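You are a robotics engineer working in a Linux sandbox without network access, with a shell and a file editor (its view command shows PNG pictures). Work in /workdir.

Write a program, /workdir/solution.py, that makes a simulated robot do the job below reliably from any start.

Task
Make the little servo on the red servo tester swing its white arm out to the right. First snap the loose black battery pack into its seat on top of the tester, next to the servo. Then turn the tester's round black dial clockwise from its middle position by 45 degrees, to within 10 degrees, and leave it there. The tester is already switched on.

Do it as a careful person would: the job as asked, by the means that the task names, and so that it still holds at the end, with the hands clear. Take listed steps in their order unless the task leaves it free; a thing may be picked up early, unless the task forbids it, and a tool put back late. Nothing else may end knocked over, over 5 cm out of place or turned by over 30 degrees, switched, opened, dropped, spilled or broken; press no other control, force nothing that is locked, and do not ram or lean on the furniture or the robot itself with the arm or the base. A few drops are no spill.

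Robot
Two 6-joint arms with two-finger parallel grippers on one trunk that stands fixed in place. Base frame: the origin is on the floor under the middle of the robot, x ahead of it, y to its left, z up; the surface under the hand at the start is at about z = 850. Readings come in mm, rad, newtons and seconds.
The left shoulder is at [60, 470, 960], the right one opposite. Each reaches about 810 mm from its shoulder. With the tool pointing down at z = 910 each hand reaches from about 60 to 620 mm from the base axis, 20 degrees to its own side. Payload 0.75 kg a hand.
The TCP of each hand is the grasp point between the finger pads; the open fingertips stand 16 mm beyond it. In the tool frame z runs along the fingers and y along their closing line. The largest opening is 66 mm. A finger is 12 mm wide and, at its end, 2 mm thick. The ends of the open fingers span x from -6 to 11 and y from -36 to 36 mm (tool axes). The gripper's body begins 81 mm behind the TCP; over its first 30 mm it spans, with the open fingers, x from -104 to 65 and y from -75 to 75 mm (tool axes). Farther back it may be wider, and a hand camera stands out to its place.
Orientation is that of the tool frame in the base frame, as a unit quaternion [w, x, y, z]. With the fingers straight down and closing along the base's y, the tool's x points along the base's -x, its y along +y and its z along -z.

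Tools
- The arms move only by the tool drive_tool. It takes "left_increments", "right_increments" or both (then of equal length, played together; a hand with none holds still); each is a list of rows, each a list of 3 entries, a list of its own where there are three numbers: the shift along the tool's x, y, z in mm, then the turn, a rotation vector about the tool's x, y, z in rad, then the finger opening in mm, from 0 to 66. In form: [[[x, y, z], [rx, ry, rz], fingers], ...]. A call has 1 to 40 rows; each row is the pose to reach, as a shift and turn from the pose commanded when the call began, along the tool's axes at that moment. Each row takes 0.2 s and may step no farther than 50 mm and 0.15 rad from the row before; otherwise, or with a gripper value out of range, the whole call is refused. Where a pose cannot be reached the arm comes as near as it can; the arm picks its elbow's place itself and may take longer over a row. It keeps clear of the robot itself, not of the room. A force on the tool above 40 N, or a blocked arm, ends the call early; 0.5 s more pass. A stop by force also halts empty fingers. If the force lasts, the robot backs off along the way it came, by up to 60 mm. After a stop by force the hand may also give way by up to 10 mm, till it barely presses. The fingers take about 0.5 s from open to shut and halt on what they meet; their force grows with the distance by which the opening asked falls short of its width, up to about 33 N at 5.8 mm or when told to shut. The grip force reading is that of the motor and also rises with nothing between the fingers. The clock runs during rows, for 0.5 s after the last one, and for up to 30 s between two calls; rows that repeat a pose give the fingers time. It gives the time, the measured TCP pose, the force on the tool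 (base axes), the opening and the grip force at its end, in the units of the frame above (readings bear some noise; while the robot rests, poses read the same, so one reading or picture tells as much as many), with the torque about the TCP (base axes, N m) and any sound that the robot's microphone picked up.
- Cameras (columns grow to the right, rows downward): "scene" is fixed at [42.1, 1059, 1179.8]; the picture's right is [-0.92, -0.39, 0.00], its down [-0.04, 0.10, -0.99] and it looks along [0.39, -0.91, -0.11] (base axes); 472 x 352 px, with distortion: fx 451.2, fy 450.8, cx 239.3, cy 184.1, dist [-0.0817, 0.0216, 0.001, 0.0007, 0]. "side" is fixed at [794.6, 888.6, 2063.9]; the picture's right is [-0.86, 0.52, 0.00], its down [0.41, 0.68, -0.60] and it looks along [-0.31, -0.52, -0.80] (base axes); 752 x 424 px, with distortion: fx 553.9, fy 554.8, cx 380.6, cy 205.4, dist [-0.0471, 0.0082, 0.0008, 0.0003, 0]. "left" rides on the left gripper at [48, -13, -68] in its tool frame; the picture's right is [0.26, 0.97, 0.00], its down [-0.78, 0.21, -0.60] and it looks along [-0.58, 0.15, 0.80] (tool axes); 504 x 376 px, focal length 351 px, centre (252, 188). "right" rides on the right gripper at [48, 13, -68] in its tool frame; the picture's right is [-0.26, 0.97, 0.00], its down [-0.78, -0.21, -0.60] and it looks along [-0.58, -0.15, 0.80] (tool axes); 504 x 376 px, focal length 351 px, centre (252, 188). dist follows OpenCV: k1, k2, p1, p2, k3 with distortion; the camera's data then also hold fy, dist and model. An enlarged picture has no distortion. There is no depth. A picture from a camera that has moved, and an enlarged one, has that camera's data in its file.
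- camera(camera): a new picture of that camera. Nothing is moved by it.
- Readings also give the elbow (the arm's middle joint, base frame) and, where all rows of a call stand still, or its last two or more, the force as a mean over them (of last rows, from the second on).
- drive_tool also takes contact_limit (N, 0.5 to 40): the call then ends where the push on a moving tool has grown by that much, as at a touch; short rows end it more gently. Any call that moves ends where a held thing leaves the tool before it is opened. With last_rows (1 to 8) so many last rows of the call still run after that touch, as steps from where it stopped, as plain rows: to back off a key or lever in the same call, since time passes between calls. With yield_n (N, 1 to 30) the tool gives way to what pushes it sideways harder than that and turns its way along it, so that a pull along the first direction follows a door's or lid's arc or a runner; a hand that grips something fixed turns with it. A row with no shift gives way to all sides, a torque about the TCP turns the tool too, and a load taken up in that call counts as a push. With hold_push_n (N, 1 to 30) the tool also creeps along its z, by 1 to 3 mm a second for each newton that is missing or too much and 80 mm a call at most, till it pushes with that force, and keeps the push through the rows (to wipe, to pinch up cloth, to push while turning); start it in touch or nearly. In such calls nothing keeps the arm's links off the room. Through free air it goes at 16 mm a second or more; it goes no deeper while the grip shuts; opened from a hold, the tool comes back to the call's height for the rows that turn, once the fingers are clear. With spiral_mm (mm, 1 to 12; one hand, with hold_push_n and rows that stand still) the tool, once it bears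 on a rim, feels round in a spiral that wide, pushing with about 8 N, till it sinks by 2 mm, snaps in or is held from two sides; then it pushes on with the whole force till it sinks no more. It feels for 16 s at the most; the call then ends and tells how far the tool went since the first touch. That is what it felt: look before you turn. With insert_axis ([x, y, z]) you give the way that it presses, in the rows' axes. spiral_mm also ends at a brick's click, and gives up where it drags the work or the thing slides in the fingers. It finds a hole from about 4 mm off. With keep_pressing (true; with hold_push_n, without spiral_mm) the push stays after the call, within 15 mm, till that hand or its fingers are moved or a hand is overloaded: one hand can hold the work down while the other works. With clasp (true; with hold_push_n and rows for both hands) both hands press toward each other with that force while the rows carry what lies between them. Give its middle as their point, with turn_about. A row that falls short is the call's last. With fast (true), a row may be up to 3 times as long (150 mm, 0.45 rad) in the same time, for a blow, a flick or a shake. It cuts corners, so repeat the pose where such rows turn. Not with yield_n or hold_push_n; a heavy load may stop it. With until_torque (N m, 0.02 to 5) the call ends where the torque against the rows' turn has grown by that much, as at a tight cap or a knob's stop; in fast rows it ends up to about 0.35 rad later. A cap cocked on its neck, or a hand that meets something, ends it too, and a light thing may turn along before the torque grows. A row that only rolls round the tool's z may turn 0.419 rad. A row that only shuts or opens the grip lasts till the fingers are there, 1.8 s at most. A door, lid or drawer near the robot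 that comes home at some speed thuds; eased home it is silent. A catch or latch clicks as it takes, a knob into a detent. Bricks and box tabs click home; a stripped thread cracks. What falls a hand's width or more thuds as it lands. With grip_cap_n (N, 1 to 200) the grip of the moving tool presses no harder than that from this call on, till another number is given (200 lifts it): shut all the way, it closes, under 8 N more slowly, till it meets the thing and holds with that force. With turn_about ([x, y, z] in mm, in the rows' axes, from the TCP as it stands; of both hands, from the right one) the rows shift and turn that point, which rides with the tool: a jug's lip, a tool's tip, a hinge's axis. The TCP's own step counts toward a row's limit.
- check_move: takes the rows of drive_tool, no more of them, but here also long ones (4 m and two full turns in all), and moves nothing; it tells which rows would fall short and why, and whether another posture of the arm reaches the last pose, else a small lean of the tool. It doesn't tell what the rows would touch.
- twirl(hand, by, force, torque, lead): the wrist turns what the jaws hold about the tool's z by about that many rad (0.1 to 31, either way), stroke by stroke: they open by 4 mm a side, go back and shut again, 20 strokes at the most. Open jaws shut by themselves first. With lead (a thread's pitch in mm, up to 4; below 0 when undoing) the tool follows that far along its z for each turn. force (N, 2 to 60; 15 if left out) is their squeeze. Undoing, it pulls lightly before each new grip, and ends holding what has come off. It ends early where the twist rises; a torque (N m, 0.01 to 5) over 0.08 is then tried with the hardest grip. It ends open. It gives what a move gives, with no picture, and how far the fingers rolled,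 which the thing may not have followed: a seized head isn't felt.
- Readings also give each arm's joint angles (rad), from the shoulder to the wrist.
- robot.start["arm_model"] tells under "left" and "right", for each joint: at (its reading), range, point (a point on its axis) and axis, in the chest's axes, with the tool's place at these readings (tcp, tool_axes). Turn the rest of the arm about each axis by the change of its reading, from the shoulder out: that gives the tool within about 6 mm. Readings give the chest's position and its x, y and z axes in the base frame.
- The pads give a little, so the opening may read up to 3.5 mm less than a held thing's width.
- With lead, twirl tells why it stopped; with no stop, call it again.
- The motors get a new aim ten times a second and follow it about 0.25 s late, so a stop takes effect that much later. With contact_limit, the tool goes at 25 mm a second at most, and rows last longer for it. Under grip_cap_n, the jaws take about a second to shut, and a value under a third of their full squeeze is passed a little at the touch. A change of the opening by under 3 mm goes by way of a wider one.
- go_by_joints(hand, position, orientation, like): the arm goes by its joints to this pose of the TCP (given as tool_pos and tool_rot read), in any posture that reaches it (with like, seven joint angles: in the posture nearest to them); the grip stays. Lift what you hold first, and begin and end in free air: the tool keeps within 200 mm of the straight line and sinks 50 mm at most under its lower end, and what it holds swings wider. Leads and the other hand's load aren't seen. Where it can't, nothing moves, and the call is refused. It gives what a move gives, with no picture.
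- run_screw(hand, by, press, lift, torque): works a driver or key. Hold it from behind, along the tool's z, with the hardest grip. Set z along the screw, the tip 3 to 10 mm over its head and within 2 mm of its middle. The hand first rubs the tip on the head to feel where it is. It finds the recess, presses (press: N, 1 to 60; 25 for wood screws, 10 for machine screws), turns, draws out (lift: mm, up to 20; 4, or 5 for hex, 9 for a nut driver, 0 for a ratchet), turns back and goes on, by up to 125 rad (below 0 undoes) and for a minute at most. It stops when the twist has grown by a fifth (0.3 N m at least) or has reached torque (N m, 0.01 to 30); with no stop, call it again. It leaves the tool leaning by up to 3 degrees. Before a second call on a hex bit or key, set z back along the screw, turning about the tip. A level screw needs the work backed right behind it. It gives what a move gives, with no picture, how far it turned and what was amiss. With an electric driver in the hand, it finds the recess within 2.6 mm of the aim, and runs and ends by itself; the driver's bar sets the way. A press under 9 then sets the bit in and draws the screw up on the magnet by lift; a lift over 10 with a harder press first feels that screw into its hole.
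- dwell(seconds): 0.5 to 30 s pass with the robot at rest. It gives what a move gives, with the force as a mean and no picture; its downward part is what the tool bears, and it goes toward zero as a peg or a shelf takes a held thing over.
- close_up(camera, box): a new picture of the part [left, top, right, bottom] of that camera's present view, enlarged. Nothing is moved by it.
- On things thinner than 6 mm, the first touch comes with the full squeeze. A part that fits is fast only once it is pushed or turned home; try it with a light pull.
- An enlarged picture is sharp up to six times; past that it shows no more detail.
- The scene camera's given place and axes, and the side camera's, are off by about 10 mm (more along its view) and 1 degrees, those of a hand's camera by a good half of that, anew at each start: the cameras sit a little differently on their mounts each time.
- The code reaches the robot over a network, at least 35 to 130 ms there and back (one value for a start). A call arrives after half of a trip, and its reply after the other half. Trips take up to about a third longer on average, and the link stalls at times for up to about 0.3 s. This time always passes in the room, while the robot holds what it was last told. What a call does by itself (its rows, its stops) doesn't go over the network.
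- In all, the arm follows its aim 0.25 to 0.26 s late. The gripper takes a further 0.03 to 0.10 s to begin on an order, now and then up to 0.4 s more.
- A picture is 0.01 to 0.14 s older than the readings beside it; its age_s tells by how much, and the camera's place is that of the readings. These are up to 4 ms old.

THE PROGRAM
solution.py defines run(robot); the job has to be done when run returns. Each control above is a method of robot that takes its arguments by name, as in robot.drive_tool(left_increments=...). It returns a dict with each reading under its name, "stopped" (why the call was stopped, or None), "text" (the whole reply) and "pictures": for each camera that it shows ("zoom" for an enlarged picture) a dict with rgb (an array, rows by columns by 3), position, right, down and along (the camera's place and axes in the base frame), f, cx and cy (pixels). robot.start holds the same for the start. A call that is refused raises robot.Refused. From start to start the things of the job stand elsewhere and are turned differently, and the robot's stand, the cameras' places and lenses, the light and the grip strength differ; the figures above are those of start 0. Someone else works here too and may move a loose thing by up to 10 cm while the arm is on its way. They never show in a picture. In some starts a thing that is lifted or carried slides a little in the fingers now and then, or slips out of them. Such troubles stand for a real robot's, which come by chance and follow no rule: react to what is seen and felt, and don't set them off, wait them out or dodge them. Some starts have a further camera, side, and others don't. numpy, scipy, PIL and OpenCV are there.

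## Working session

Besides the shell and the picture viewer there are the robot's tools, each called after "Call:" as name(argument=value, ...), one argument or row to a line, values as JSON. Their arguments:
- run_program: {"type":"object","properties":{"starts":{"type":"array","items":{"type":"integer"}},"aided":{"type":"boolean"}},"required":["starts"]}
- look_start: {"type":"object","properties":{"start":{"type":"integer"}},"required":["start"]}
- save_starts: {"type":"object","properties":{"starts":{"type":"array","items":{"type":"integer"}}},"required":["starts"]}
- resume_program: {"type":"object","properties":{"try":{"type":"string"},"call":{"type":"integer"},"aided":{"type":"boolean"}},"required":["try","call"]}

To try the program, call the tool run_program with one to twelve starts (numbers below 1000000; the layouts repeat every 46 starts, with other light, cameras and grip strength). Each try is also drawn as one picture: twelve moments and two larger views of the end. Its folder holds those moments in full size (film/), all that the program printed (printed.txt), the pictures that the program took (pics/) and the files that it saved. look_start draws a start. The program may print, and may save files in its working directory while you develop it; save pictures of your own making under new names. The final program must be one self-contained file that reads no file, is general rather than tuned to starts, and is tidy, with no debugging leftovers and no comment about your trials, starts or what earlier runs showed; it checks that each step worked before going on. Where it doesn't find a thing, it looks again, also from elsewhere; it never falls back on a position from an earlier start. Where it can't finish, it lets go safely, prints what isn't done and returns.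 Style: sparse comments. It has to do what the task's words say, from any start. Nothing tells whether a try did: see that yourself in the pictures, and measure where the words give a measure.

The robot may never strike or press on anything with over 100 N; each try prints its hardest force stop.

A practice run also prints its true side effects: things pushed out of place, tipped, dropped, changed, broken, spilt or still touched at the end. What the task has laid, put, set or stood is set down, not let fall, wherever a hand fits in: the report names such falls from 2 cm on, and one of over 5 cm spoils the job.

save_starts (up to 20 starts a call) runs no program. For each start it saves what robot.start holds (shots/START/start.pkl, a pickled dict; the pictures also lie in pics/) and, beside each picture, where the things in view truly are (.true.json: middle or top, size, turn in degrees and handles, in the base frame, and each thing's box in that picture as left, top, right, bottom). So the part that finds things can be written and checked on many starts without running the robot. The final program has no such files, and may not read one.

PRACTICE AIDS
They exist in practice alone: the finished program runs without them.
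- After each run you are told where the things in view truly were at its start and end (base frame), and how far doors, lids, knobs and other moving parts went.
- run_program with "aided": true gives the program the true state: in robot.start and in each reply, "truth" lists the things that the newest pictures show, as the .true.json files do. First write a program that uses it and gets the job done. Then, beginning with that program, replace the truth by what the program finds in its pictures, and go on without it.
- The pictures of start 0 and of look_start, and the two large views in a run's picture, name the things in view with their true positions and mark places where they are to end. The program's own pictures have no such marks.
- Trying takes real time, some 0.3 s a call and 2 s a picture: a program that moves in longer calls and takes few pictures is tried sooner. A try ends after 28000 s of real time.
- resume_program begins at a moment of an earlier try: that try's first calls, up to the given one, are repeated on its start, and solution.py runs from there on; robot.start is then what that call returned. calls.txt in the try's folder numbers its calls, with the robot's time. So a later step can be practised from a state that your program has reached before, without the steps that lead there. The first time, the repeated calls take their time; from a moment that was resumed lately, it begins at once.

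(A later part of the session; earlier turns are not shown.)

View /workdir/runs/016_start0/film.png

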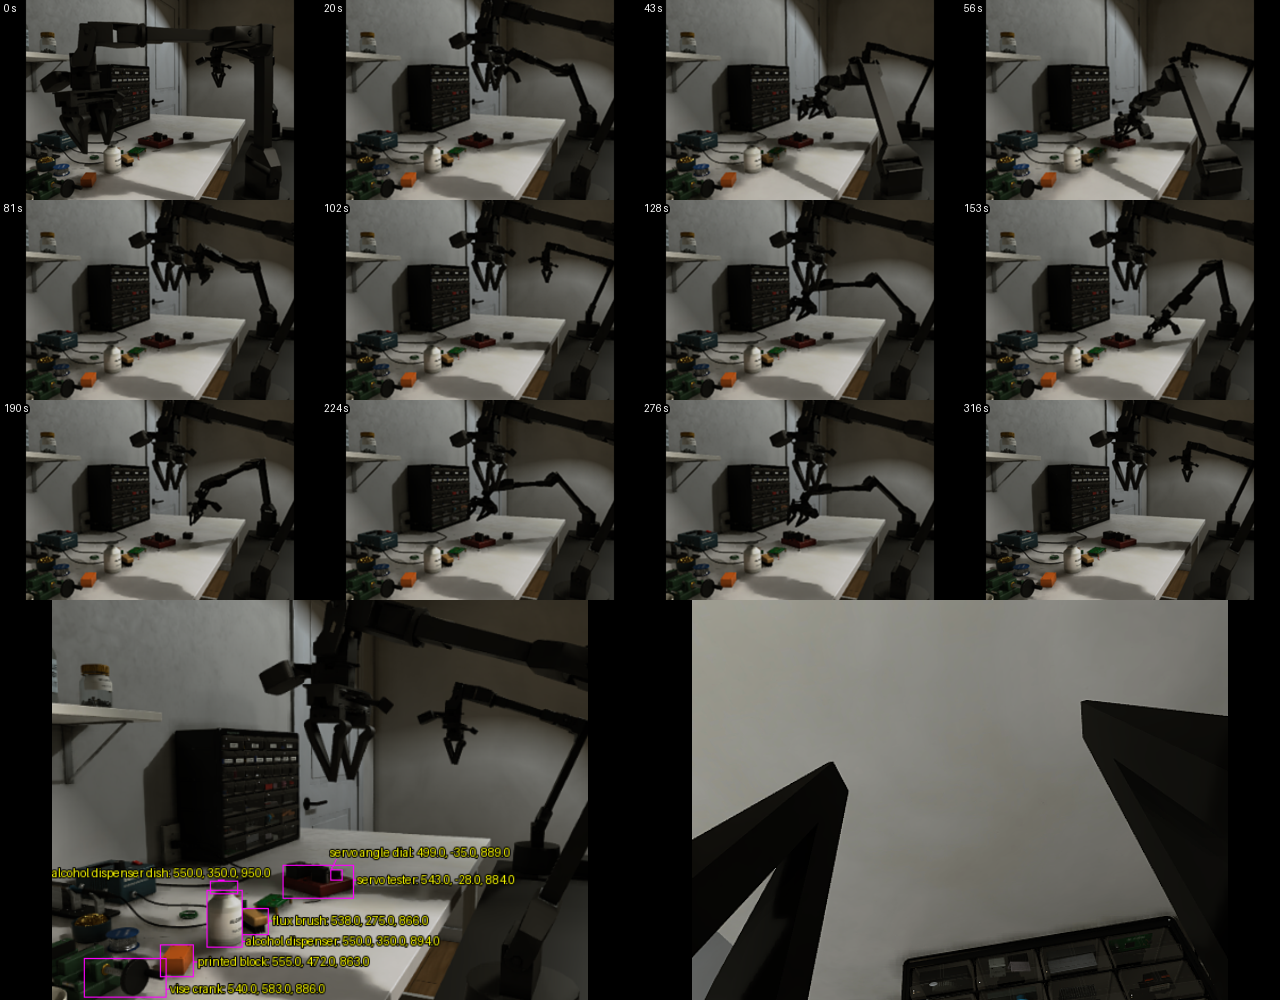

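```bash
cd /workdir; ls; wc -l src/*.py; cat build.py; cat ed.py; cat d.sh; cat dbg.py; cat pm.py
```

```text
build.py
d.sh
dbg.py
ed.py
exp.py
exp_snap.py
kin.py
lib.py
mk.py
mont.py
old
pics
pm.py
runs
shots
solution.py
src
start0
t1.py
t10.py
t11.py
t12.py
t13.py
t14.py
t15.py
t16.py
t17.py
t18.py
t19.py
t2.py
t3.py
t4.py
t5.py
t6.py
t7.py
t8.py
t9.py
tab.py
v
vis0.py
  154 src/p1_geom.py
   36 src/p2_shapes.py
  380 src/p3_vis.py
  173 src/p4_plan.py
  143 src/p5_arm.py
  439 src/p6_job.py
 1325 total
import sys,re
parts=[open(f'src/{n}.py').read() for n in ('p1_geom','p2_shapes','p3_vis','p4_plan','p5_arm','p6_job')]
code='\n'.join(parts)
if 'final' in sys.argv:
    code='\n'.join(l for l in code.split('\n') if not l.strip().startswith('dbg('))
else:
    code=code.replace('\ndef run(robot):','\ndef run_job(robot):')+open('dbg.py').read()+(open(sys.argv[1]).read() if len(sys.argv)>1 else '')+'''
def run(robot):
    try: run_job(Spy(robot))
    except Exception:
        import traceback; dbg(traceback.format_exc()); print('CRASH', traceback.format_exc()[-300:])
    dump()
'''
open('solution.py','w').write(code)
def rep(name,*pairs):
    f=f'/workdir/src/{name}.py';s=open(f).read()
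    for a,b in zip(pairs[::2],pairs[1::2]):
        assert s.count(a)==1,(s.count(a),a)
        s=s.replace(a,b)
    open(f,'w').write(s)
#!/bin/bash
# d.sh RUN [grep -v pattern]
f=$(ls -d runs/$1* | tail -1)
grep -v "${2:-      miss\|    tester\|    label\|    fingers}" $f/dbg.txt | cut -c1-${W:-190}

import pickle as _pk, re as _re
np.set_printoptions(suppress=True, linewidth=170, precision=2, legacy='1.25')
_LOG = []
_OUT = []
_NOW = [0]
def dbg(*a):
    _OUT.append(f'{len(_LOG)-1:3d} {_NOW[0]:5.1f} ' + ' '.join(str(x) for x in a))
def show(T):
    return f"{T[:3,3].round(1)} r{degrees(rotvec(T)).round(1)}"
class Spy:
    def __init__(s, robot):
        s.r = robot; s.start = robot.start; s.Refused = robot.Refused; _LOG.append(('start', {}, robot.start))
    def __getattr__(s, name):
        def call(**k):
            r = getattr(s.r, name)(**k)
            _LOG.append((name, k, r if name in ('camera', 'close_up') else {a: b for a, b in r.items() if a != 'pictures'}))
            _NOW[0] = r.get('time_s', _NOW[0])
            extra = [l for l in r['text'].split('\n') if not _re.match(r'(left|right)[_ ]|chest|time_s|taken|stops so far|[\d.]+ times', l)]
            if extra: dbg('  #', name, extra)
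            return r
        return call
def dump():
    _pk.dump(_LOG, open('log.pkl', 'wb')); open('dbg.txt', 'w').write('\n'.join(_OUT) + '\n')
import sys,cv2,glob
from mont import mont
d=sys.argv[1]; cols=int(sys.argv[2]); sc=float(sys.argv[3]); ims=[]
fs=[f for n in sys.argv[4:] for f in sorted(glob.glob(f'runs/{d}*/pics/{int(n):03d}_*.png'))] if len(sys.argv)>4 else sorted(glob.glob(f'runs/{d}*/pics/*.png'))
for f in fs:
    im=cv2.imread(f)[:,:,::-1].copy()
    im=(255*(im/255.)**.65).astype('uint8')
    cv2.putText(im,f.split('/')[-1][:-4],(5,20),0,.6,(255,255,0),2);ims.append(im)
mont(ims,cols,'v/a.png',sc)
```

```bash
cd /workdir; cat src/p1_geom.py src/p2_shapes.py
```

```text
"""Snap the battery pack onto the servo tester, then turn the tester's dial 45 degrees clockwise.

Poses are 4x4 matrices in mm. The tester's frame lies in the middle of its top face and the pack's in its
centre, both with the print upright. The readings are off by an amount that changes with the arm's posture,
so each thing is measured anew by the camera of the hand that is about to touch it.
"""
import itertools
from functools import lru_cache, partial

import cv2
import numpy as np
from numpy import cos, degrees, inf, pi, radians, sin
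from numpy.linalg import inv, norm
from scipy.spatial.transform import Rotation


class Trouble(Exception):
    pass


# ---------------------------------------------------------------- geometry

def rotation(axis, angle):
    T = np.tile(np.eye(4), np.shape(angle) + (1, 1))
    i, j = (axis + 1) % 3, (axis + 2) % 3
    T[..., i, i] = T[..., j, j] = cos(angle)
    T[..., j, i], T[..., i, j] = sin(angle), -sin(angle)
    return T


rx, ry, rz = (partial(rotation, axis) for axis in range(3))


def shift(x=0, y=0, z=0):
    p = np.stack(np.broadcast_arrays(x, y, z), -1)
    T = np.tile(np.eye(4), p.shape[:-1] + (1, 1))
    T[..., :3, 3] = p
    return T


def pose(R, p):
    T = shift(*p)
    T[:3, :3] = R
    return T


def apply(T, X):
    """Points X in the frame that T is given in; many poses give a set of points each."""
    offset = T[..., None, :3, 3] if T.ndim > 2 and np.ndim(X) > 1 else T[..., :3, 3]
    return np.asarray(X, float) @ np.swapaxes(T[..., :3, :3], -1, -2) + offset


def rotvec(T):
    return Rotation.from_matrix(T[:3, :3]).as_rotvec()


def moved(T, x):
    return T @ pose(Rotation.from_rotvec(x[:3]).as_matrix(), x[3:])


def between(A, B, shares):
    D = inv(A) @ B
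    return np.array([moved(A, np.r_[rotvec(D), D[:3, 3]] * t) for t in shares])


def apart(A, B):
    return norm(A[:3, 3] - B[:3, 3]), norm(rotvec(inv(A) @ B))


def yaw(T):
    return np.arctan2(T[1, 0] - T[0, 1], T[0, 0] + T[1, 1])


def tilt(T):
    return np.arccos(np.clip(T[2, 2], -1, 1))


def levelling(T, pivot, height):
    """The turn about pivot and the lift that bring T level and to the given height."""
    axis = np.cross(T[:3, 2], [0, 0, 1])
    C = moved(shift(*pivot), np.r_[axis / np.sinc(tilt(T) / pi), 0, 0, 0]) @ shift(*-pivot)
    return shift(z=height - (C @ T)[2, 3]) @ C


def wrap(a):
    return (a + pi) % (2 * pi) - pi


def product(*ranges):
    return [a.ravel() for a in np.meshgrid(*ranges, indexing="ij")]


def grid(x0, x1, y0, y1, step, z=0.):
    return np.stack(np.meshgrid(np.arange(x0, x1 + 1e-6, step), np.arange(y0, y1 + 1e-6, step), [z]), -1)[:, :, 0]


def lattice(boxes, step):
    """Points that fill the boxes (x0, x1, y0, y1, z0, z1)."""
    return np.vstack([np.transpose(product(*[np.linspace(a, b, int((b - a) / step) + 2) for a, b in box]))
                      for box in np.reshape(boxes, (-1, 3, 2))])


def distance(X, T, boxes):
    """From the points X to the nearest box of a thing at T; negative inside."""
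    X = apply(inv(T), X)
    gaps = [np.maximum(box[:, 0] - X, X - box[:, 1]) for box in np.reshape(boxes, (-1, 3, 2))]
    return np.min([norm(np.maximum(g, 0), axis=-1) + np.minimum(g.max(-1), 0) for g in gaps], 0)


# ---------------------------------------------------------------- kinematics

SIDE = {"left": -1, "right": 1}
SHOULDER = {"left": np.array([60, 470, 960.]), "right": np.array([60, -470, 960.])}
UPPER, UPPER_BEND, FORE, TOOL = np.hypot(59.55, 300), np.arctan2(59.55, 300), 300., 200.
REACH = 602.
LOW = np.array([-3., -1.7, .3, -2.6, .2, -3.035])
HIGH = np.array([3., 1.19, 3., 2.6, 2.15, 3.035])


def forward(hand, q):
    s, q = SIDE[hand], np.moveaxis(q, -1, 0)
    elbow = shift(*SHOULDER[hand]) @ rz(s * q[0]) @ ry(q[1] + UPPER_BEND) @ shift(z=UPPER)
    wrist = elbow @ ry(q[2] - UPPER_BEND - pi / 2) @ shift(FORE)
    return wrist @ rx(s * q[3]) @ ry(q[4]) @ rx(s * q[5]) @ ry(pi / 2) @ shift(z=TOOL)


def wrist_offset(hand, T):
    return apply(T, [0, 0, -TOOL]) - SHOULDER[hand]


def joints(hand, T):
    x, y, z = np.moveaxis(wrist_offset(hand, T), -1, 0)
    c = np.clip((x * x + y * y + z * z - UPPER ** 2 - FORE ** 2) / (2 * UPPER * FORE), -1, 1)
    bend, waist, s = np.arccos(c), np.arctan2(y, x), SIDE[hand]
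    upper = np.arctan2(np.hypot(x, y), z) - np.arctan2(FORE * sin(bend), UPPER + FORE * c)
    M = ry(pi / 2 - upper - bend) @ rz(-waist) @ T @ ry(-pi / 2)
    return np.stack([s * waist, upper - UPPER_BEND, bend + UPPER_BEND, s * np.arctan2(M[..., 1, 0], -M[..., 2, 0]),
                     np.arccos(np.clip(M[..., 0, 0], -1, 1)), s * np.arctan2(M[..., 0, 1], M[..., 0, 2])], -1)


def spare_reach(hand, T):
    return REACH - norm(wrist_offset(hand, T), axis=-1)


def reachable(hand, T):
    """Apart from the narrow gap in the last joint's range."""
    q = joints(hand, T)
    return (spare_reach(hand, T) > 0) & ((q > LOW) & (q < HIGH))[..., :5].all(-1)


def leaning(heading, lean):
    """Tool whose fingers lean from straight down toward heading, on the side that its camera is on."""
    return rz(heading) @ ry(-lean) @ rx(pi)


# ---------------------------------------------------------------- shapes

TABLE, TESTER_TOP = 850., 880.
PACK_BOX = (-22, 22, -24, 24, -15, 15)
FLAT_BOX, STANDING_BOX = (-23, 23, -23, 23, -15, 15), (-15, 15, -23, 23, -23, 23)
SEATED = shift(38, 26, 15)
DIAL_AT, DIAL_TOP, HORN_AT = np.array([-38., -24, 0]), 18., np.array([-28., 26, 42])
CASE = [(-68, 68, -55, 55, -30, 0)]
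SERVO = [(-58, -18, 16, 36, 0, 37), (-65, -11, 16, 36, 23, 29)]
HORN, SWUNG_HORN = [(-34, -22, 20, 54, 37, 44)], [(-34, -4, 20, 54, 37, 44)]
DIAL = [(-50, -26, -36, -12, 0, 18)]
SWITCH, BUTTON, SEAT = [(-3, 15, -42, -14, 0, 8)], [(34, 50, -36, -20, 0, 7)], [(14, 62, 0, 52, 0, 1)]
TESTER_BOXES = CASE + SERVO + HORN + DIAL + SWITCH + BUTTON

OPEN = 66.
CAMERA_AT = {"left": np.array([47.6, -12.7, -68.1]), "right": np.array([47.6, 12.7, -68.1])}
CAMERA_ALONG = {"left": np.array([-.577, .153, .802]), "right": np.array([-.577, -.153, .802])}
FINGER_LEVELS = np.array([16, 10, 3, -5, -14, -24, -35, -47, -60, -75])
FINGER_SECTIONS = np.transpose([np.interp(-FINGER_LEVELS, [-16, 47, 60], size)
                                for size in ([-2, -27, -24], [9, 28, 24], [2.5, 27, 32])] + [FINGER_LEVELS])
GRIPPER_BODY = [(-28, 28, -75, 75, -110, -75), (-35, 30, -35, 35, -220, -110), (44, 63, -24, 24, -95, -70),
                (-104, -92, -28, 28, -100, -83), (-114, -75, -28, 28, -135, -103), (-75, -35, -28, 28, -135, -105)]


def finger_boxes(width):
    return [(x0, x1, *sorted((s * width / 2, s * (width / 2 + thick))), z0, z1)
            for (x0, x1, thick, z0), z1 in zip(FINGER_SECTIONS[1:], FINGER_LEVELS) for s in (-1, 1)]


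@lru_cache
def gripper_points(width):
    fingers = [(x, s * (width / 2 + y), z) for x0, x1, thick, z in FINGER_SECTIONS
               for x in np.linspace(x0, x1, 3) for y in (0, thick) for s in (-1, 1)]
    return np.vstack([fingers, lattice(GRIPPER_BODY[:2], 38), lattice(GRIPPER_BODY[2:], 28)])
```

```bash
cd /workdir; cat src/p3_vis.py
```

```text
# ---------------------------------------------------------------- pictures

class View:
    """A picture, the pose of its camera and what may hide things in it, as (pose, boxes)."""

    def __init__(self, picture, at, blockers):
        self.at, self.blockers = at, list(blockers)
        self.focal, self.centre = picture["f"], np.array([picture["cx"], picture["cy"]]) - .5
        self.rgb = np.asarray(picture["rgb"], np.float32)
        self.size = np.array(self.rgb.shape[1::-1])
        r, g, b = self.rgb.transpose(2, 0, 1).copy()
        self.layers = {"red": r, "green": g, "redness": r - (g + b) / 2, "yellowness": g - b}

    def project(self, X, T=np.eye(4)):
        Y = apply(inv(self.at) @ T, X)
        return Y[..., :2] / np.maximum(Y[..., 2:], 1) * self.focal + self.centre

    def shows(self, X, T=np.eye(4), border=2, also=()):
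        uv, X = self.project(X, T), apply(T, X)
        ok = ((uv > border) & (uv < self.size - 1 - border)).all(-1)
        for at, boxes in [*self.blockers, *also]:
            ok[ok] = ~hidden(apply(inv(at), X[ok]), apply(inv(at), self.at[:3, 3]), boxes)
        return ok


def camera_pose(picture, position):
    u, _, v = np.linalg.svd(np.c_[picture["right"], picture["down"], picture["along"]])
    return pose(u @ v, position)


def sample(image, uv):
    flat = np.clip(uv, -9, 9000).astype(np.float32).reshape(len(uv), -1, 2)
    out = cv2.remap(image, flat, None, cv2.INTER_LINEAR, borderMode=cv2.BORDER_REPLICATE)
    return out.reshape(uv.shape[:-1] + image.shape[2:])


def blur(image, sigma):
    return cv2.GaussianBlur(np.asarray(image, np.float32), None, sigma)


def hidden(X, eye, boxes):
    """Points whose line of sight passes through one of the boxes."""
    out = np.zeros(X.shape[:-1], bool)
    ray = eye - X + 1e-9
    for box in np.reshape(boxes, (-1, 3, 2)):
        a, b = (box[:, 0] - X) / ray, (box[:, 1] - X) / ray
        enter, leave = np.minimum(a, b).max(-1), np.maximum(a, b).min(-1)
        out |= (np.maximum(enter, 0) < leave) & (enter < 1)
    return out


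def rectangle(x0, x1, y0, y1, step):
    """Points along its sides, away from the corners, and their outward normals."""
    corners = np.array([[x0, y0], [x1, y0], [x1, y1], [x0, y1], [x0, y0]], float)
    points, normals = [], []
    for a, b in zip(corners, corners[1:]):
        length = norm(b - a)
        n = max(1, int(.75 * length / step))
        points += [(a + b) / 2 + (b - a) / length * step * (k - (n - 1) / 2) for k in range(n)]
        normals += [np.array([b[1] - a[1], a[0] - b[0]]) / length] * n
    return np.array(points), np.array(normals)


def circle(x, y, r, step=1.5):
    a = np.linspace(0, 2 * pi, max(8, int(2 * pi * r / step)), endpoint=False)
    normals = np.c_[cos(a), sin(a)]
    return normals * r + [x, y], normals


class Outlines:
    """Edges of upright parts: (kind, outline, [(height, inset), ...], farthest search in mm)."""

    def __init__(self, parts, solids):
        rings = max(len(part[2]) for part in parts)
        self.points = np.vstack([
            np.stack([np.c_[p - n * inset, np.full(len(p), z)] for z, inset in (profile * rings)[:rings]], 1)
            for _, (p, n), profile, _ in parts])
        self.normals = np.vstack([np.c_[n, np.zeros(len(n))] for _, (_, n), _, _ in parts])
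        self.kinds = np.array([kind for kind, (p, _), _, _ in parts for _ in p])
        self.limits = np.array([limit for _, (p, _), _, limit in parts for _ in p])
        self.solids = solids


EDGE_KINDS = {"dark": ("red", -1, .25), "light": ("green", 1, .2), "red": ("redness", 1, .45),
              "yellow": ("yellowness", 1, .35)}


def find_edges(model, view, T, reach):
    """For each visible edge point: the point, its normal in the picture, the edge's place along it, found."""
    eye = apply(inv(T), view.at[:3, 3])
    along = np.cross([0, 0, 1], model.normals)
    outward = np.cross(along, model.points[:, 0] - eye)
    outward *= np.sign((outward * model.normals).sum(1, keepdims=True))
    X = model.points[np.arange(len(along)), np.einsum("nkj,nj->nk", model.points, outward).argmax(1)]
    seen = view.shows(X, T, 6, [(T, model.solids)])
    if seen.sum() < 6:
        return None
    X, along, kinds, limits = X[seen], along[seen], model.kinds[seen], model.limits[seen]
    uv = view.project(X, T)
    along = view.project(X + along, T) - uv
    normal = np.c_[along[:, 1], -along[:, 0]] / norm(along, axis=1, keepdims=True)
    scale = ((view.project(X + model.normals[seen], T) - uv) * normal).sum(1)
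    normal *= np.sign(scale)[:, None]
    s = np.arange(-np.ceil(reach) - 3, np.ceil(reach) + 3.1, .5)
    lines = (uv[:, None, None] + normal[:, None, None] * s[:, None]
             + along[:, None, None] * np.linspace(-.45, .45, 4)[:, None, None])
    s = s[4:-4]
    offset, found = np.zeros(len(X)), np.zeros(len(X), bool)
    for kind in set(kinds):
        layer, sign, contrast = EDGE_KINDS[kind]
        mine = kinds == kind
        profile = cv2.GaussianBlur(sample(view.layers[layer], lines[mine]).mean(1) * sign, (7, 1), 1.2)
        slope, inner, outer = (profile[:, :-2] - profile[:, 2:])[:, 3:-3], profile[:, :-8], profile[:, 8:]
        step = (inner - outer) / (abs(inner) + abs(outer) + 4)
        limit = np.clip(limits[mine] * abs(scale[mine]), 1.5, reach)[:, None]
        peak = np.pad((slope[:, 1:-1] >= slope[:, :-2]) & (slope[:, 1:-1] > slope[:, 2:]), ((0, 0), (1, 1)))
        peak &= (abs(s) <= limit) & (step > .6 * contrast) & (inner - outer > 3)
        score = peak * np.minimum(step, 2 * contrast) * (1 - .4 * (s / limit) ** 2)
        row, k = np.arange(len(score)), np.clip(score.argmax(1), 1, len(s) - 2)
        a, b, c = slope[row, k - 1], slope[row, k], slope[row, k + 1]
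        offset[mine] = s[k] + .25 * np.clip((a - c) / np.minimum(a - 2 * b + c, -1e-6), -1, 1)
        found[mine] = score[row, k] > 0
    return X, normal, (uv * normal).sum(1) + offset, found


def fit_edges(model, view, guess, reaches, trust=(0,) * 6):
    """Pose that lays the model's edges on the picture's, the share of them that fit, and their number."""
    T, nudges = guess, np.diag([1e-4] * 3 + [1e-2] * 3)
    for reach in reaches:
        if (edges := find_edges(model, view, T, reach)) is None:
            return guess, 0, 0
        X, normal, at, found = edges

        def misses(T):
            return (view.project(X, T) * normal).sum(1) - at

        for share in (.5, .35, .25):
            r, D = misses(T), inv(guess) @ T
            J = np.stack([(misses(moved(T, d)) - r) / d.sum() for d in nudges], 1)
            w = found / (1 + (r / max(reach * share, .4)) ** 2) ** 2
            damping = np.diag(np.add([30 * reach ** 2] * 3 + [.01] * 3, trust))
            pull = J.T @ (w * r) + trust * np.r_[rotvec(D), D[:3, 3]]
            T = moved(T, -np.linalg.solve(J.T @ (J * w[:, None]) + damping, pull))
    fits = found & (abs(misses(T)) < .8)
    return T, fits.mean(), fits.sum()


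# ---------------------------------------------------------------- seeing the tester

CELL = 4.
GROUND = grid(240, 860, -640, 640, CELL, TABLE)
FLAT = [(0, 0)]
SEAT_PARTS = [("dark", rectangle(14, 62, 0, 52, 2), FLAT, 99), ("light", rectangle(45.3, 50.7, 15.7, 18.3, 1.2), FLAT, 3),
              ("light", rectangle(25, 31, 14.7, 16.05, 2.2), FLAT, 2), ("yellow", circle(28, 26, 4.45), [(0, 0), (.5, 0)], 3),
              ("light", rectangle(27.3, 28.7, 12.4, 18.4, 2.2), FLAT, 2), ("yellow", circle(48, 26, 4.45), [(0, 0), (.5, 0)], 3)]
OTHER_PARTS = [("dark", rectangle(-3, 15, -42, -14, 2), FLAT, 99),
               ("dark", circle(*DIAL_AT[:2], 13.5, 2), [(0, 0), (2, 0), (DIAL_TOP, 2.2)], 99),
               ("dark", circle(-3.6, 44, 4.6, 2.5), FLAT, 99),
               ("red", rectangle(-67.6, 67.6, -54.7, 54.7, 4), [(-24.3, 0), (-3.5, 0), (0, 3.5)], 99),
               ("yellow", circle(42, -28, 7.8), [(0, 0), (5.6, 0), (6.6, 1)], 99),
               ("light", circle(*HORN_AT[:2], 5.5), [(39.3, 0), (42.3, 0)], 4),
               *[("light", circle(x, y, 2.1), [(.3, 0)], 3) for x, y in ((-62, -49), (62, -49), (-62, 49))]]
SOLIDS = [(-58, -18, 16, 36, 0, 36), (-65, -11, 16, 36, 24, 28), (-46, -30, -32, -16, 0, 17), (1, 11, -38, -18, 0, 6)]
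BARE_TESTER = Outlines(SEAT_PARTS + OTHER_PARTS, SOLIDS)
LOADED_TESTER = Outlines(OTHER_PARTS, SOLIDS + [(15, 61, 1, 51, 0, 30)])


@lru_cache
def tester_pattern(turn):
    X = apply(rz(-turn), grid(-104, 104, -104, 104, CELL))
    outside, dark = distance(X, np.eye(4), CASE), distance(X, np.eye(4), SEAT + SERVO + DIAL + SWITCH) <= 0
    return np.where(outside > 0, -outside / 25 * (outside < 20), np.where(dark, -1.5, 1)).astype(np.float32)


def fit_tester(view, model, guess):
    T, share, count = fit_edges(model, view, guess, (16, 12, 9, 6, 4, 2, 2))
    dbg("    tester", show(T), round(share, 2), count)
    return (T, count) if share > .42 and count > 60 and tilt(T) < .25 else (None, 0)


def search_tester(view, model):
    X = GROUND + [0, 0, TESTER_TOP - TABLE]
    r, g, _ = sample(view.rgb, view.project(X)).transpose(2, 0, 1)
    red = view.shows(X) * np.clip(((r - g) / (r + g + 10) - .25) * 8, -1, 1)
    turns = radians(np.arange(0, 360, 7.5))
    scores = np.array([cv2.filter2D(red, -1, tester_pattern(turn), borderType=cv2.BORDER_CONSTANT) for turn in turns])
    scores = (scores * (blur(red > 0, 8) > .2)).reshape(len(turns), -1)
    best = scores.max(1)
    peaks = [k for k in np.argsort(-best) if best[k] >= max(best[k - 1], best[k + 1 - len(best)], 1)]
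    guesses = [shift(*X.reshape(-1, 3)[scores[k].argmax()]) @ rz(turns[k]) for k in peaks[:5]]
    return max((fit_tester(view, model, T) for T in guesses), key=lambda fit: fit[1], default=[None])[0]


def seat_is_bare(view, tester):
    r, g, b = sample(view.rgb, view.project(grid(23, 53, 21, 31, 1), tester)).T
    return np.mean((g > 1.5 * b + 3) & (g > .5 * r)) > .04


def read_dial(view, tester):
    """Clockwise angle of the dial's white mark from the middle position, or None."""
    angles, step = radians(np.arange(-120, 120)), .2
    X = apply(rz(-angles), grid(-3.6, 3.6, 3.2, 8.8, step).reshape(-1, 3)).reshape(len(angles), -1, 37, 3)
    top = tester @ shift(*DIAL_AT[:2], DIAL_TOP)
    light = np.log(sample(view.layers["green"], view.project(X, top)) + 5)
    ridge = light[..., 7:-7] - np.maximum(light[..., :-14], light[..., 14:])
    ridge = np.minimum(ridge[..., :-2], np.minimum(ridge[..., 1:-1], ridge[..., 2:]))
    score = (ridge.mean(1) + np.percentile(ridge, 20, axis=1)).max(1) / 2
    dbg("    mark", degrees(angles[score.argmax()]), round(score.max(), 2))
    if score.max() < .25 or not view.shows(X[score.argmax(), :, 18], top).all():
        return None
    return np.average(angles, weights=np.maximum(score - .85 * score.max(), 0))


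def bare_ground(view, things):
    """For each cell of the table: 1 where it is bare, -1 where something lies, 0 where it isn't seen."""
    light, unit = np.log(view.rgb + 8), view.focal / (view.at[2, 3] - TABLE)
    kernel = np.ones((int(4 * unit) * 2 + 1,) * 2, np.uint8)
    green = blur(light[..., 1], .7)
    thin = np.maximum(*(cv2.morphologyEx(green, op, kernel) for op in (cv2.MORPH_BLACKHAT, cv2.MORPH_TOPHAT)))
    hue = blur(light[..., ::2] - light[..., 1:2], 1)
    uv, seen = view.project(GROUND), view.shows(GROUND, border=6, also=things)
    seen = cv2.erode(seen.astype(np.uint8), np.ones((5, 5))) > 0
    if not seen.any():
        return seen * 0
    hue = norm(hue - np.median(sample(hue, uv)[seen], 0), axis=-1)
    odd = (thin > .3) | (hue > .4) | (green < np.percentile(sample(green, uv)[seen], 75) - 1.5)
    return seen * np.where(sample(cv2.dilate(np.float32(odd), np.ones((3, 3))), uv) > .5, -1, 1)


# ---------------------------------------------------------------- seeing the pack

LETTER_STROKES = [
    (-16.49, 5.62, -16.27, 10.29, -14.33, 5.68, -12.32, 10.27, -12.19, 5.57), (-10.59, 8.48, -9.65, 9.12, -8.44, 8.77,
    -7.99, 5.33), (-8.64, 7.49, -10.5, 7.27, -10.85, 5.91, -9.77, 5.32, -8.31, 6.2), (-6.53, 8.86, -6.57, 5.5),
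    (-6.58, 8.44, -5.4, 8.97), (-4.18, 8.83, -4.2, 5.53), (-4.2, 8.46, -3.04, 8.96), (-0.91, 8.99, -1.84, 8.31, -1.87,
    6.08, -0.68, 5.24, 0.73, 5.92, 0.76, 8.33, -0.22, 9.01), (1.7, 8.85, 2.75, 5.31, 3.99, 8.9, 5.15, 5.31, 6.26,
    8.82), (6.94, 8.82, 8.31, 5.24, 9.73, 8.8), (11.85, 8.92, 10.85, 8.26, 10.78, 6.05, 11.94, 5.15, 13.37, 5.78,
    13.48, 8.12, 12.61, 8.88), (14.99, 10.12, 14.97, 5.38), (16.67, 9.56, 16.59, 5.49, 17.31, 5.24), (16.18, 8.75,
    17.29, 8.77), (-15.14, -0.04, -12.68, -0.09, -12.12, 1.28, -12.75, 2.02, -15.08, 2.12, -15.09, -2.37, -12.47,
    -2.27, -11.82, -1.26, -12.76, 0.14), (-10.79, -2.4, -8.78, 2.31, -6.84, -2.43), (-10.05, -0.9, -7.71, -0.91),
    (-6.61, 2.03, 1.38, 1.97), (-4.86, 2.07, -4.87, -2.45), (-0.38, 1.99, -0.41, -2.49), (5.85, 1.95, 2.72, 1.97, 2.7,
    -2.47, 5.98, -2.5), (2.64, -0.19, 5.62, -0.21), (7.41, -2.54, 7.42, 1.96, 10.23, 1.85, 10.96, 0.89, 10.37, -0.36,
    7.48, -0.53), (9.4, -0.44, 10.85, -2.6), (12.21, 1.97, 13.95, -0.73, 15.72, 1.94), (13.94, -0.54, 13.94, -2.59),
    (-5.42, -10.29, -5.45, -5.64, -7.87, -9.19, -4.7, -9.27), (-3.28, -9.97, -3.32, -10.35), (-0.92, -8.06, -1.66,
    -6.72, -0.93, -5.72, 0.54, -5.81, 1.08, -6.95, 0.51, -7.69, -1.69, -8.55, -1.38, -10.3, 0.53, -10.43, 1.2, -9.18,
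    0.36, -7.81), (4.22, -5.85, 6.16, -10.55, 8.14, -5.88)]
SIGN_BOXES = [(-10, -18.23, 2.61, .64), (-10, -18.23, .64, 2.61), (10, -16.99, 2.37, 1.16)]
LABEL_STEP = .25
LABEL_GRID = grid(-19, 19, -22.5, 13, LABEL_STEP, PACK_BOX[5])


def draw_label(X):
    """The white print on the pack's top, 0 to 1, at the points X."""
    xy = X[..., :2]
    gap = np.min([(abs(xy - box[:2]) - box[2:]).max(-1) for box in SIGN_BOXES], 0)
    for stroke in LETTER_STROKES:
        corners = np.reshape(stroke, (-1, 2))
        for a, b in zip(corners, corners[1:]):
            t = np.clip((xy - a) @ (b - a) / ((b - a) @ (b - a)), 0, 1)
            gap = np.minimum(gap, norm(xy - a - t[..., None] * (b - a), axis=-1) - .4)
    return np.clip(.5 - gap / .3, 0, 1).astype(np.float32)


LABEL = draw_label(LABEL_GRID)


def contrast_of(image, sigma, step=LABEL_STEP):
    a = blur(image, sigma / step)
    a = a - blur(a, 2.5 / step)
    return a / np.sqrt(blur(a * a, 4 / step) + .02 * (a * a).mean() + 1e-9)


def fit_label(view, T):
    """Pose that lays the pack's print on the picture, and how well the two agree, up to 1."""
    X = LABEL_GRID
    for sigma in (1.2, 1, .8, .6, .5, .4, .3, .3, .3):
        seen = view.shows(X[::4, ::4], T).repeat(4, 0).repeat(4, 1)[:X.shape[0], :X.shape[1]]
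        if seen.mean() < .4:
            return T, 0
        have, want = contrast_of(sample(view.layers["green"], view.project(X, T)), sigma), contrast_of(LABEL, sigma)
        gy, gx = np.gradient((have + want) / 2, LABEL_STEP)
        ray = X - apply(inv(T), view.at[:3, 3])
        g = np.stack([gx, gy, -(gx * ray[..., 0] + gy * ray[..., 1]) / ray[..., 2]], -1)
        J, r = np.concatenate([np.cross(X - [0, 0, PACK_BOX[5]], g), g], -1)[seen], (have - want)[seen]
        w = 1 / (1 + blur((have - want) ** 2, 8)[seen] / .5)
        damping = np.diag([1e5 * sigma ** 4] * 3 + [1] * 3)
        x = -np.linalg.solve(J.T @ (J * w[:, None]) + damping, J.T @ (w * r))
        T = moved(T @ shift(z=PACK_BOX[5]), x) @ shift(z=-PACK_BOX[5])
    return T, np.corrcoef(have[seen], want[seen])[0, 1]


def search_label(view, T, radius, turns=(0,), lifts=(0,)):
    """The pack within radius of the pose T, turned by one of turns and nearer by one of lifts; or None."""
    want = contrast_of(cv2.resize(blur(LABEL, 2), (39, 36), interpolation=cv2.INTER_AREA), .6, 1)
    X = grid(-19 - radius, 19 + radius, -22.25 - radius, 12.75 + radius, 1, PACK_BOX[5])
    toward = apply(inv(T), view.at[:3, 3])
    image = blur(view.layers["green"], .4 * view.focal / norm(toward))
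    guesses = []
    for turn, lift in itertools.product(turns, lifts):
        U = T @ shift(*toward / norm(toward) * lift) @ rz(radians(turn))
        score = cv2.matchTemplate(contrast_of(sample(image, view.project(X, U)), .6, 1), want, cv2.TM_CCOEFF_NORMED)
        _, best, _, (x, y) = cv2.minMaxLoc(score)
        guesses.append((best, U @ shift(x - radius, y - radius)))
    for _, U in sorted(guesses, key=lambda guess: -guess[0])[:3]:
        U, match = fit_label(view, U)
        dbg("    label", show(U), round(match, 2))
        if match > .7:
            return U
    return None


def box_scores(view, layers, T, box):
    """How well a black box at each of the poses T explains the picture, up to 1."""
    rim, normal = rectangle(*box[:4], 4)
    eye = apply(inv(T), view.at[:3, 3])
    z = np.where(eye[:, :2] @ normal.T > (rim * normal).sum(1), box[4], box[5])
    gap = max(2, 3 * norm(eye[0]) / view.focal)
    outer, inner = (np.dstack([np.broadcast_to(rim + out * normal, z.shape + (2,)), z]) for out in (gap, -gap))
    top = grid(-.8, .8, -.8, .8, .4, 1).reshape(-1, 3) * box[1::2]
    outer, inner, top = (sample(layers, view.project(X, T)) for X in (outer, inner, top))
    step = np.clip((outer - inner)[..., 0] / .7, -.5, 1) * (outer[..., 2] > .9) * (inner[..., 2] > .9)
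    bright = np.clip(np.hstack([top, inner])[..., 0] / .4, 0, 1).mean(1)
    return step.mean(1) - np.maximum(bright - .1, 0) - 2 * top[..., 1].mean(1)


def search_box(view, level, things, allowed, boxes=(FLAT_BOX, STANDING_BOX)):
    """Pose and box of a black thing of the pack's size that rests at that level, or None."""
    X = GROUND + [0, 0, level - TABLE + 25]
    uv, seen = view.project(X), view.shows(X, also=things)
    if not seen.any():
        return None
    light = np.log(blur(view.rgb, .7) + 6)
    light -= np.percentile(sample(light, uv)[seen], 85, axis=0)
    rows, columns = np.mgrid[:view.size[1]:4, :view.size[0]:4]
    rays = np.dstack([(np.dstack([columns, rows]) - view.centre) / view.focal, np.ones(rows.shape)])
    clear = cv2.resize(np.float32(view.shows(300 * rays, view.at)), view.size)
    colour = np.clip(4 * np.ptp(blur(light, 1), axis=2) - 1.4, 0, 1)
    layers = np.float32(np.dstack([light.max(2) + 1.1, colour, clear]))
    dark = seen & (sample(layers, uv)[..., 0] < 0)
    blobs = (blur(dark, 3) - .7 * blur(dark, 9)) * allowed(X)
    peaks = (blobs == cv2.dilate(blobs, np.ones((7, 7)))) & (blobs > .1)
    found = []
    for at, box in itertools.product(X[peaks][np.argsort(-blobs[peaks])[:6]], boxes):
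        T = shift(at[0], at[1], level + box[5])
        for steps, turns in ((np.arange(-15, 16, 3), range(0, 180, 10)), (np.arange(-2, 2.1, .8), range(-6, 7, 2))):
            x, y, turn = product(steps, steps, radians(turns))
            tries = shift(x, y) @ T @ rz(turn)
            scores = box_scores(view, layers, tries, box) * allowed(tries[:, :3, 3])
            T = tries[scores.argmax()]
        found.append((scores.max(), T, box))
    dbg("    boxes", *[f"{s:.2f} {T[:2, 3].round()} {b[1]};" for s, T, b in sorted(found, key=lambda f: -f[0])[:3]])
    score, T, box = max(found, key=lambda box: box[0], default=(0, None, None))
    return (T, box) if score > .55 else None


# ---------------------------------------------------------------- seeing the fingers

FINGER_OUTLINE = np.array([[-11.5, 35.5, -14], [-1.6, 33, 16], [8.8, 33, 16], [14.6, 46.9, -14]])


def fingers_offset(view, tool, image):
    """Where the open fingertips appear in the image, relative to where they should."""
    t = np.linspace(.12, .88, 10)[:, None]
    sides = [(a * [1, s, 1], b * [1, s, 1]) for s in (1, -1) for a, b in zip(FINGER_OUTLINE, FINGER_OUTLINE[1:])]
    X = np.vstack([a + t * (b - a) for a, b in sides])
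    along = np.repeat([(b - a) / norm(b - a) for a, b in sides], len(t), 0)
    uv = view.project(X, tool)
    along = view.project(X + along, tool) - uv
    normal = (np.c_[along[:, 1], -along[:, 0]] / norm(along, axis=1, keepdims=True)).reshape(2, -1, 2)
    uv = uv.reshape(normal.shape)
    normal = (normal * np.sign(((uv - uv.mean(1, keepdims=True)) * normal).sum((1, 2), keepdims=True))).reshape(-1, 2)
    best = np.zeros(3)
    for step, count, gap in ((1.5, 12, 6), (.5, 4, 3), (.15, 4, 1.5)):
        tries = best + step * np.transpose(product(*[range(-count, count + 1)] * 3))
        uv = view.project(X + tries[:, None], tool)
        scores = np.clip(sample(image, uv + gap * normal) - sample(image, uv - gap * normal), -1, gap ** .5 / 2).mean(1)
        best = tries[scores.argmax()]
    dbg("    fingers", best, round(scores.max(), 2))
    return best
```

```bash
cd /workdir; cat src/p4_plan.py
```

```text
# ---------------------------------------------------------------- planning

PADS = shift(-3, 0, -8)
LOOK_FROM = 50.
PACK_OPENING, DIAL_OPENING = 60., 38.
HEADINGS, LEANS = product(np.arange(4) * pi / 2, radians(np.arange(-18, 43, 6)))
GRASPS = leaning(HEADINGS, LEANS) @ PADS
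TIPPED = leaning(HEADINGS, LEANS - pi / 2) @ PADS
DIAL_STEP = radians(5)
DIAL_GRIPS = shift(*DIAL_AT[:2], 18.5) @ leaning(*product(np.arange(72) * DIAL_STEP, radians(range(-18, 49, 6)))) @ PADS
GRIP_SIDE, GRIP_ASKEW, GRIP_LEAN = product([0, -1, 1], radians(np.arange(-30, 31, 7.5)), radians(np.arange(12, 55, 6)))
SERVO_GRIPS, SERVO_HOLDS = (shift(np.where(GRIP_SIDE, -38, -48), 26, 29)
                            @ leaning(GRIP_SIDE * pi / 2 + askew, GRIP_LEAN) @ PADS for askew in (GRIP_ASKEW, 0))
SERVO_OPENINGS = np.where(GRIP_SIDE, OPEN, 50.)
VIEW_TOOLS = leaning(*product(radians(np.arange(0, 360, 15)), radians(np.arange(-12, 73, 6))))
SPOTS = grid(340, 540, -400, 320, 40, TABLE).reshape(-1, 3)


def lean_of(T):
    return np.arcsin(np.clip(T[..., 2, 0], -1, 1))


def backed(T, far):
    """The tool drawn back along its fingers, but more upward where these lean far; its camera stays on the spot."""
    lean = lean_of(T)
    aside = np.maximum(lean - np.clip(lean, -radians(20), radians(20)), .3 if far > LOOK_FROM else -1)
    return T @ shift(far * sin(aside), 0, -far * cos(aside))


def pulled_in(hand, T):
    """The pose, moved toward the shoulder as far as is needed to reach it."""
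    offset = wrist_offset(hand, T)
    return shift(*offset * min((REACH - 1) / norm(offset) - 1, 0)) @ T


def clearance(T, things, points):
    """Of points on the tool from the table and the (pose, boxes) things, less an allowance for unknown tilt."""
    X = apply(T, points)
    gap = np.min([X[..., 2] - TABLE] + [distance(X, at, boxes) for at, boxes in things], 0)
    return (gap - .05 * np.maximum(norm(points, axis=1) - 30, 0)).min(-1)


def room_cost(T, things, width):
    room = np.minimum(*(clearance(U, things, gripper_points(width)) for U in (T, backed(T, 20))))
    return np.where(room > 2, np.maximum(4.5 - room, 0) / 2, inf)


def arm_cost(hand, T, margin):
    """How awkward it is to come up to each of the tool poses; infinite where it can't be done."""
    cost = np.full(T.shape[:-2], inf)
    near = spare_reach(hand, T) > margin
    T = T[near]
    steps = np.stack([T, shift(z=15) @ T, backed(T, LOOK_FROM)])
    q, spare = joints(hand, steps), spare_reach(hand, steps).min(0)
    roll, bend = abs(q[0, :, 5]), q[..., 4].min(0)
    ok = reachable(hand, steps).all(0) & (spare > margin) & (bend > .3 + .005 * margin) & (roll < 3.2 - .01 * margin)
    cost[near] = np.where(ok, np.maximum(30 - spare, 0) / 12 + 3 * np.maximum(roll - 2.7, 0)
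                          + 3 * np.maximum(.7 - bend, 0) + 1.5 * abs(lean_of(T) - radians(22)), inf)
    return cost


def both_hands(cost, *arguments):
    return np.stack([cost(hand, *arguments) for hand in SIDE])


def cheapest(costs):
    """Hand and further indices of the least of costs[hand, ...], or None."""
    h, *rest = np.unravel_index(costs.argmin(), costs.shape)
    return (list(SIDE)[h], *rest) if costs.min() < inf else None


LEVEL = shift(z=TESTER_TOP)
SEAT_ROOM = room_cost(LEVEL @ SEATED @ GRASPS, [(LEVEL, TESTER_BOXES)], PACK_OPENING)
DIAL_ROOM = room_cost(LEVEL @ DIAL_GRIPS, [(LEVEL, CASE + SERVO + SWUNG_HORN + SWITCH + BUTTON),
                                           (LEVEL @ SEATED, [PACK_BOX])], DIAL_OPENING)


def seat_costs(hand, tester, margin):
    return SEAT_ROOM + arm_cost(hand, tester @ SEATED @ GRASPS, margin)


def stroke_costs(hand, tester, angle, margin):
    """For each number of steps toward turning the dial by angle, and each of DIAL_GRIPS to begin with."""
    T = tester @ DIAL_GRIPS
    roll = joints(hand, T)[:, 5].reshape(72, -1)
    worst = cost = np.where(abs(roll) < HIGH[5], (DIAL_ROOM + arm_cost(hand, T, margin)).reshape(72, -1), inf)
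    steps, costs = int(np.ceil(abs(angle) / DIAL_STEP - .01)), []
    for k in range(1, steps + 1):
        roll_then, cost_then = (np.roll(a, -k * int(np.sign(angle)), 0) for a in (roll, cost))
        worst = np.where(abs(roll_then - roll) < pi, np.maximum(worst, cost_then), inf)
        costs.append(worst.ravel() + 2 * (steps / k - 1) + (k < steps))
    return np.array(costs)


def within_reach(tester, seated, margin):
    """Whether what is left to do can be done with the tester there."""
    return ((seated or both_hands(seat_costs, tester, margin).min() < 4)
            and both_hands(stroke_costs, tester, radians(15), margin)[:, -1].min() < 4)


def displacement(move):
    """Above 1 where the tester would count as out of place."""
    return np.maximum(norm(move[..., :2, 3], axis=-1) / 38, abs(np.arctan2(move[..., 1, 0], move[..., 0, 0])) / radians(21))


def nearer_places(home, seated, margin):
    """Places for the tester within easy reach, the least changed first."""
    x, y, turn = product(np.arange(-130, 31, 10), np.arange(-100, 101, 10), radians(np.arange(-48, 49, 6)))
    places = shift(x, y) @ home @ rz(turn)
    places = places[np.argsort(displacement(inv(home) @ places) + np.hypot(x, y) / 400 + abs(turn) / 4)]
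    usable = SEATED @ GRASPS[(SEAT_ROOM < inf) & (LEANS > .4)]
    for some in np.array_split(places, 30):
        near = seated | (both_hands(arm_cost, some[:, None] @ usable, margin).min((0, 2)) < 3)
        near &= np.min([norm(apply(some, DIAL_AT) - at, axis=1) for at in SHOULDER.values()], 0) < 730
        yield from (place for place in some[near] if within_reach(place, seated, margin))


def slide_costs(hand, tester, move, margin):
    """For each of SERVO_GRIPS, of sliding the tester by move."""
    start, end = tester @ SERVO_GRIPS, tester @ move @ SERVO_HOLDS
    first, last = joints(hand, start)[:, 5], joints(hand, end)[:, 5]
    beyond = np.maximum(abs(first + wrap(last - first)) - HIGH[5], 0)
    cost = arm_cost(hand, start, margin) + arm_cost(hand, end, 0) / 2 + 5 * abs(GRIP_ASKEW) + 10 * beyond
    return np.where(beyond < .2, cost, inf)


def free_to_slide(tester, goal, obstacles):
    least = np.minimum(distance(obstacles, tester, CASE) - 3, 10)
    return all((distance(obstacles, T, CASE) > least).all() for T in between(tester, goal, np.linspace(.2, 1, 5)))


def plan_set_down(spots, height, near, picks, holds, wishes, things, margin):
    """Hand, index of the hold and a place for the pack from which it can be picked again as wished."""
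    k, turn = product(np.arange(len(spots)), radians(np.arange(0, 360, 15)))
    places = shift(spots[k, 0], spots[k, 1], TABLE + height) @ rz(turn)

    def costs_at(at, offered, grasps, exact):
        out = np.full((2, len(at), len(grasps)), inf)
        for h, hand in enumerate(SIDE):
            ks = np.flatnonzero(offered[h] < inf)
            T = at[:, None] @ grasps[ks]
            cost = arm_cost(hand, T, margin) + offered[h, ks]
            if exact:
                cost[cost < inf] += room_cost(T[cost < inf], things, PACK_OPENING)
            out[h][:, ks] = cost
        return out

    def totals(at, exact):
        onward = 0 if wishes is None else costs_at(at, wishes, GRASPS, exact).min((0, 2))
        return costs_at(at, picks, holds, exact) + (onward + norm(at[:, :2, 3] - near[:2, 3], axis=1) / 200)[:, None]

    rough = totals(places, False).min((0, 2))
    order = np.argsort(rough)[:np.sum(rough < inf)]
    for first in range(0, len(order), 12):
        at = places[order[first:first + 12]]
        if best := cheapest(totals(at, True)):
            return best[0], best[2], at[best[1]]
    return None


def view_poses(hand, target, far):
    return shift(*target) @ VIEW_TOOLS @ shift(*-(CAMERA_AT[hand] + far * CAMERA_ALONG[hand]))


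def view_costs(hand, target, direction, far):
    """Of each of view_poses, for looking along direction."""
    T = view_poses(hand, target, far)
    q = joints(hand, T)
    askew = np.arccos(np.clip(T[:, :3, :3] @ CAMERA_ALONG[hand] @ direction, -1, 1))
    ok = reachable(hand, T) & (spare_reach(hand, T) > 10) & (abs(q[:, 5]) < 2.95) & (q[:, 4] > .35)
    ok &= (askew < radians(45)) & (T[:, 2, 3] > TESTER_TOP + 75) & (T[:, 0, 3] > 250)
    return np.where(ok, 6 * askew, inf)
```

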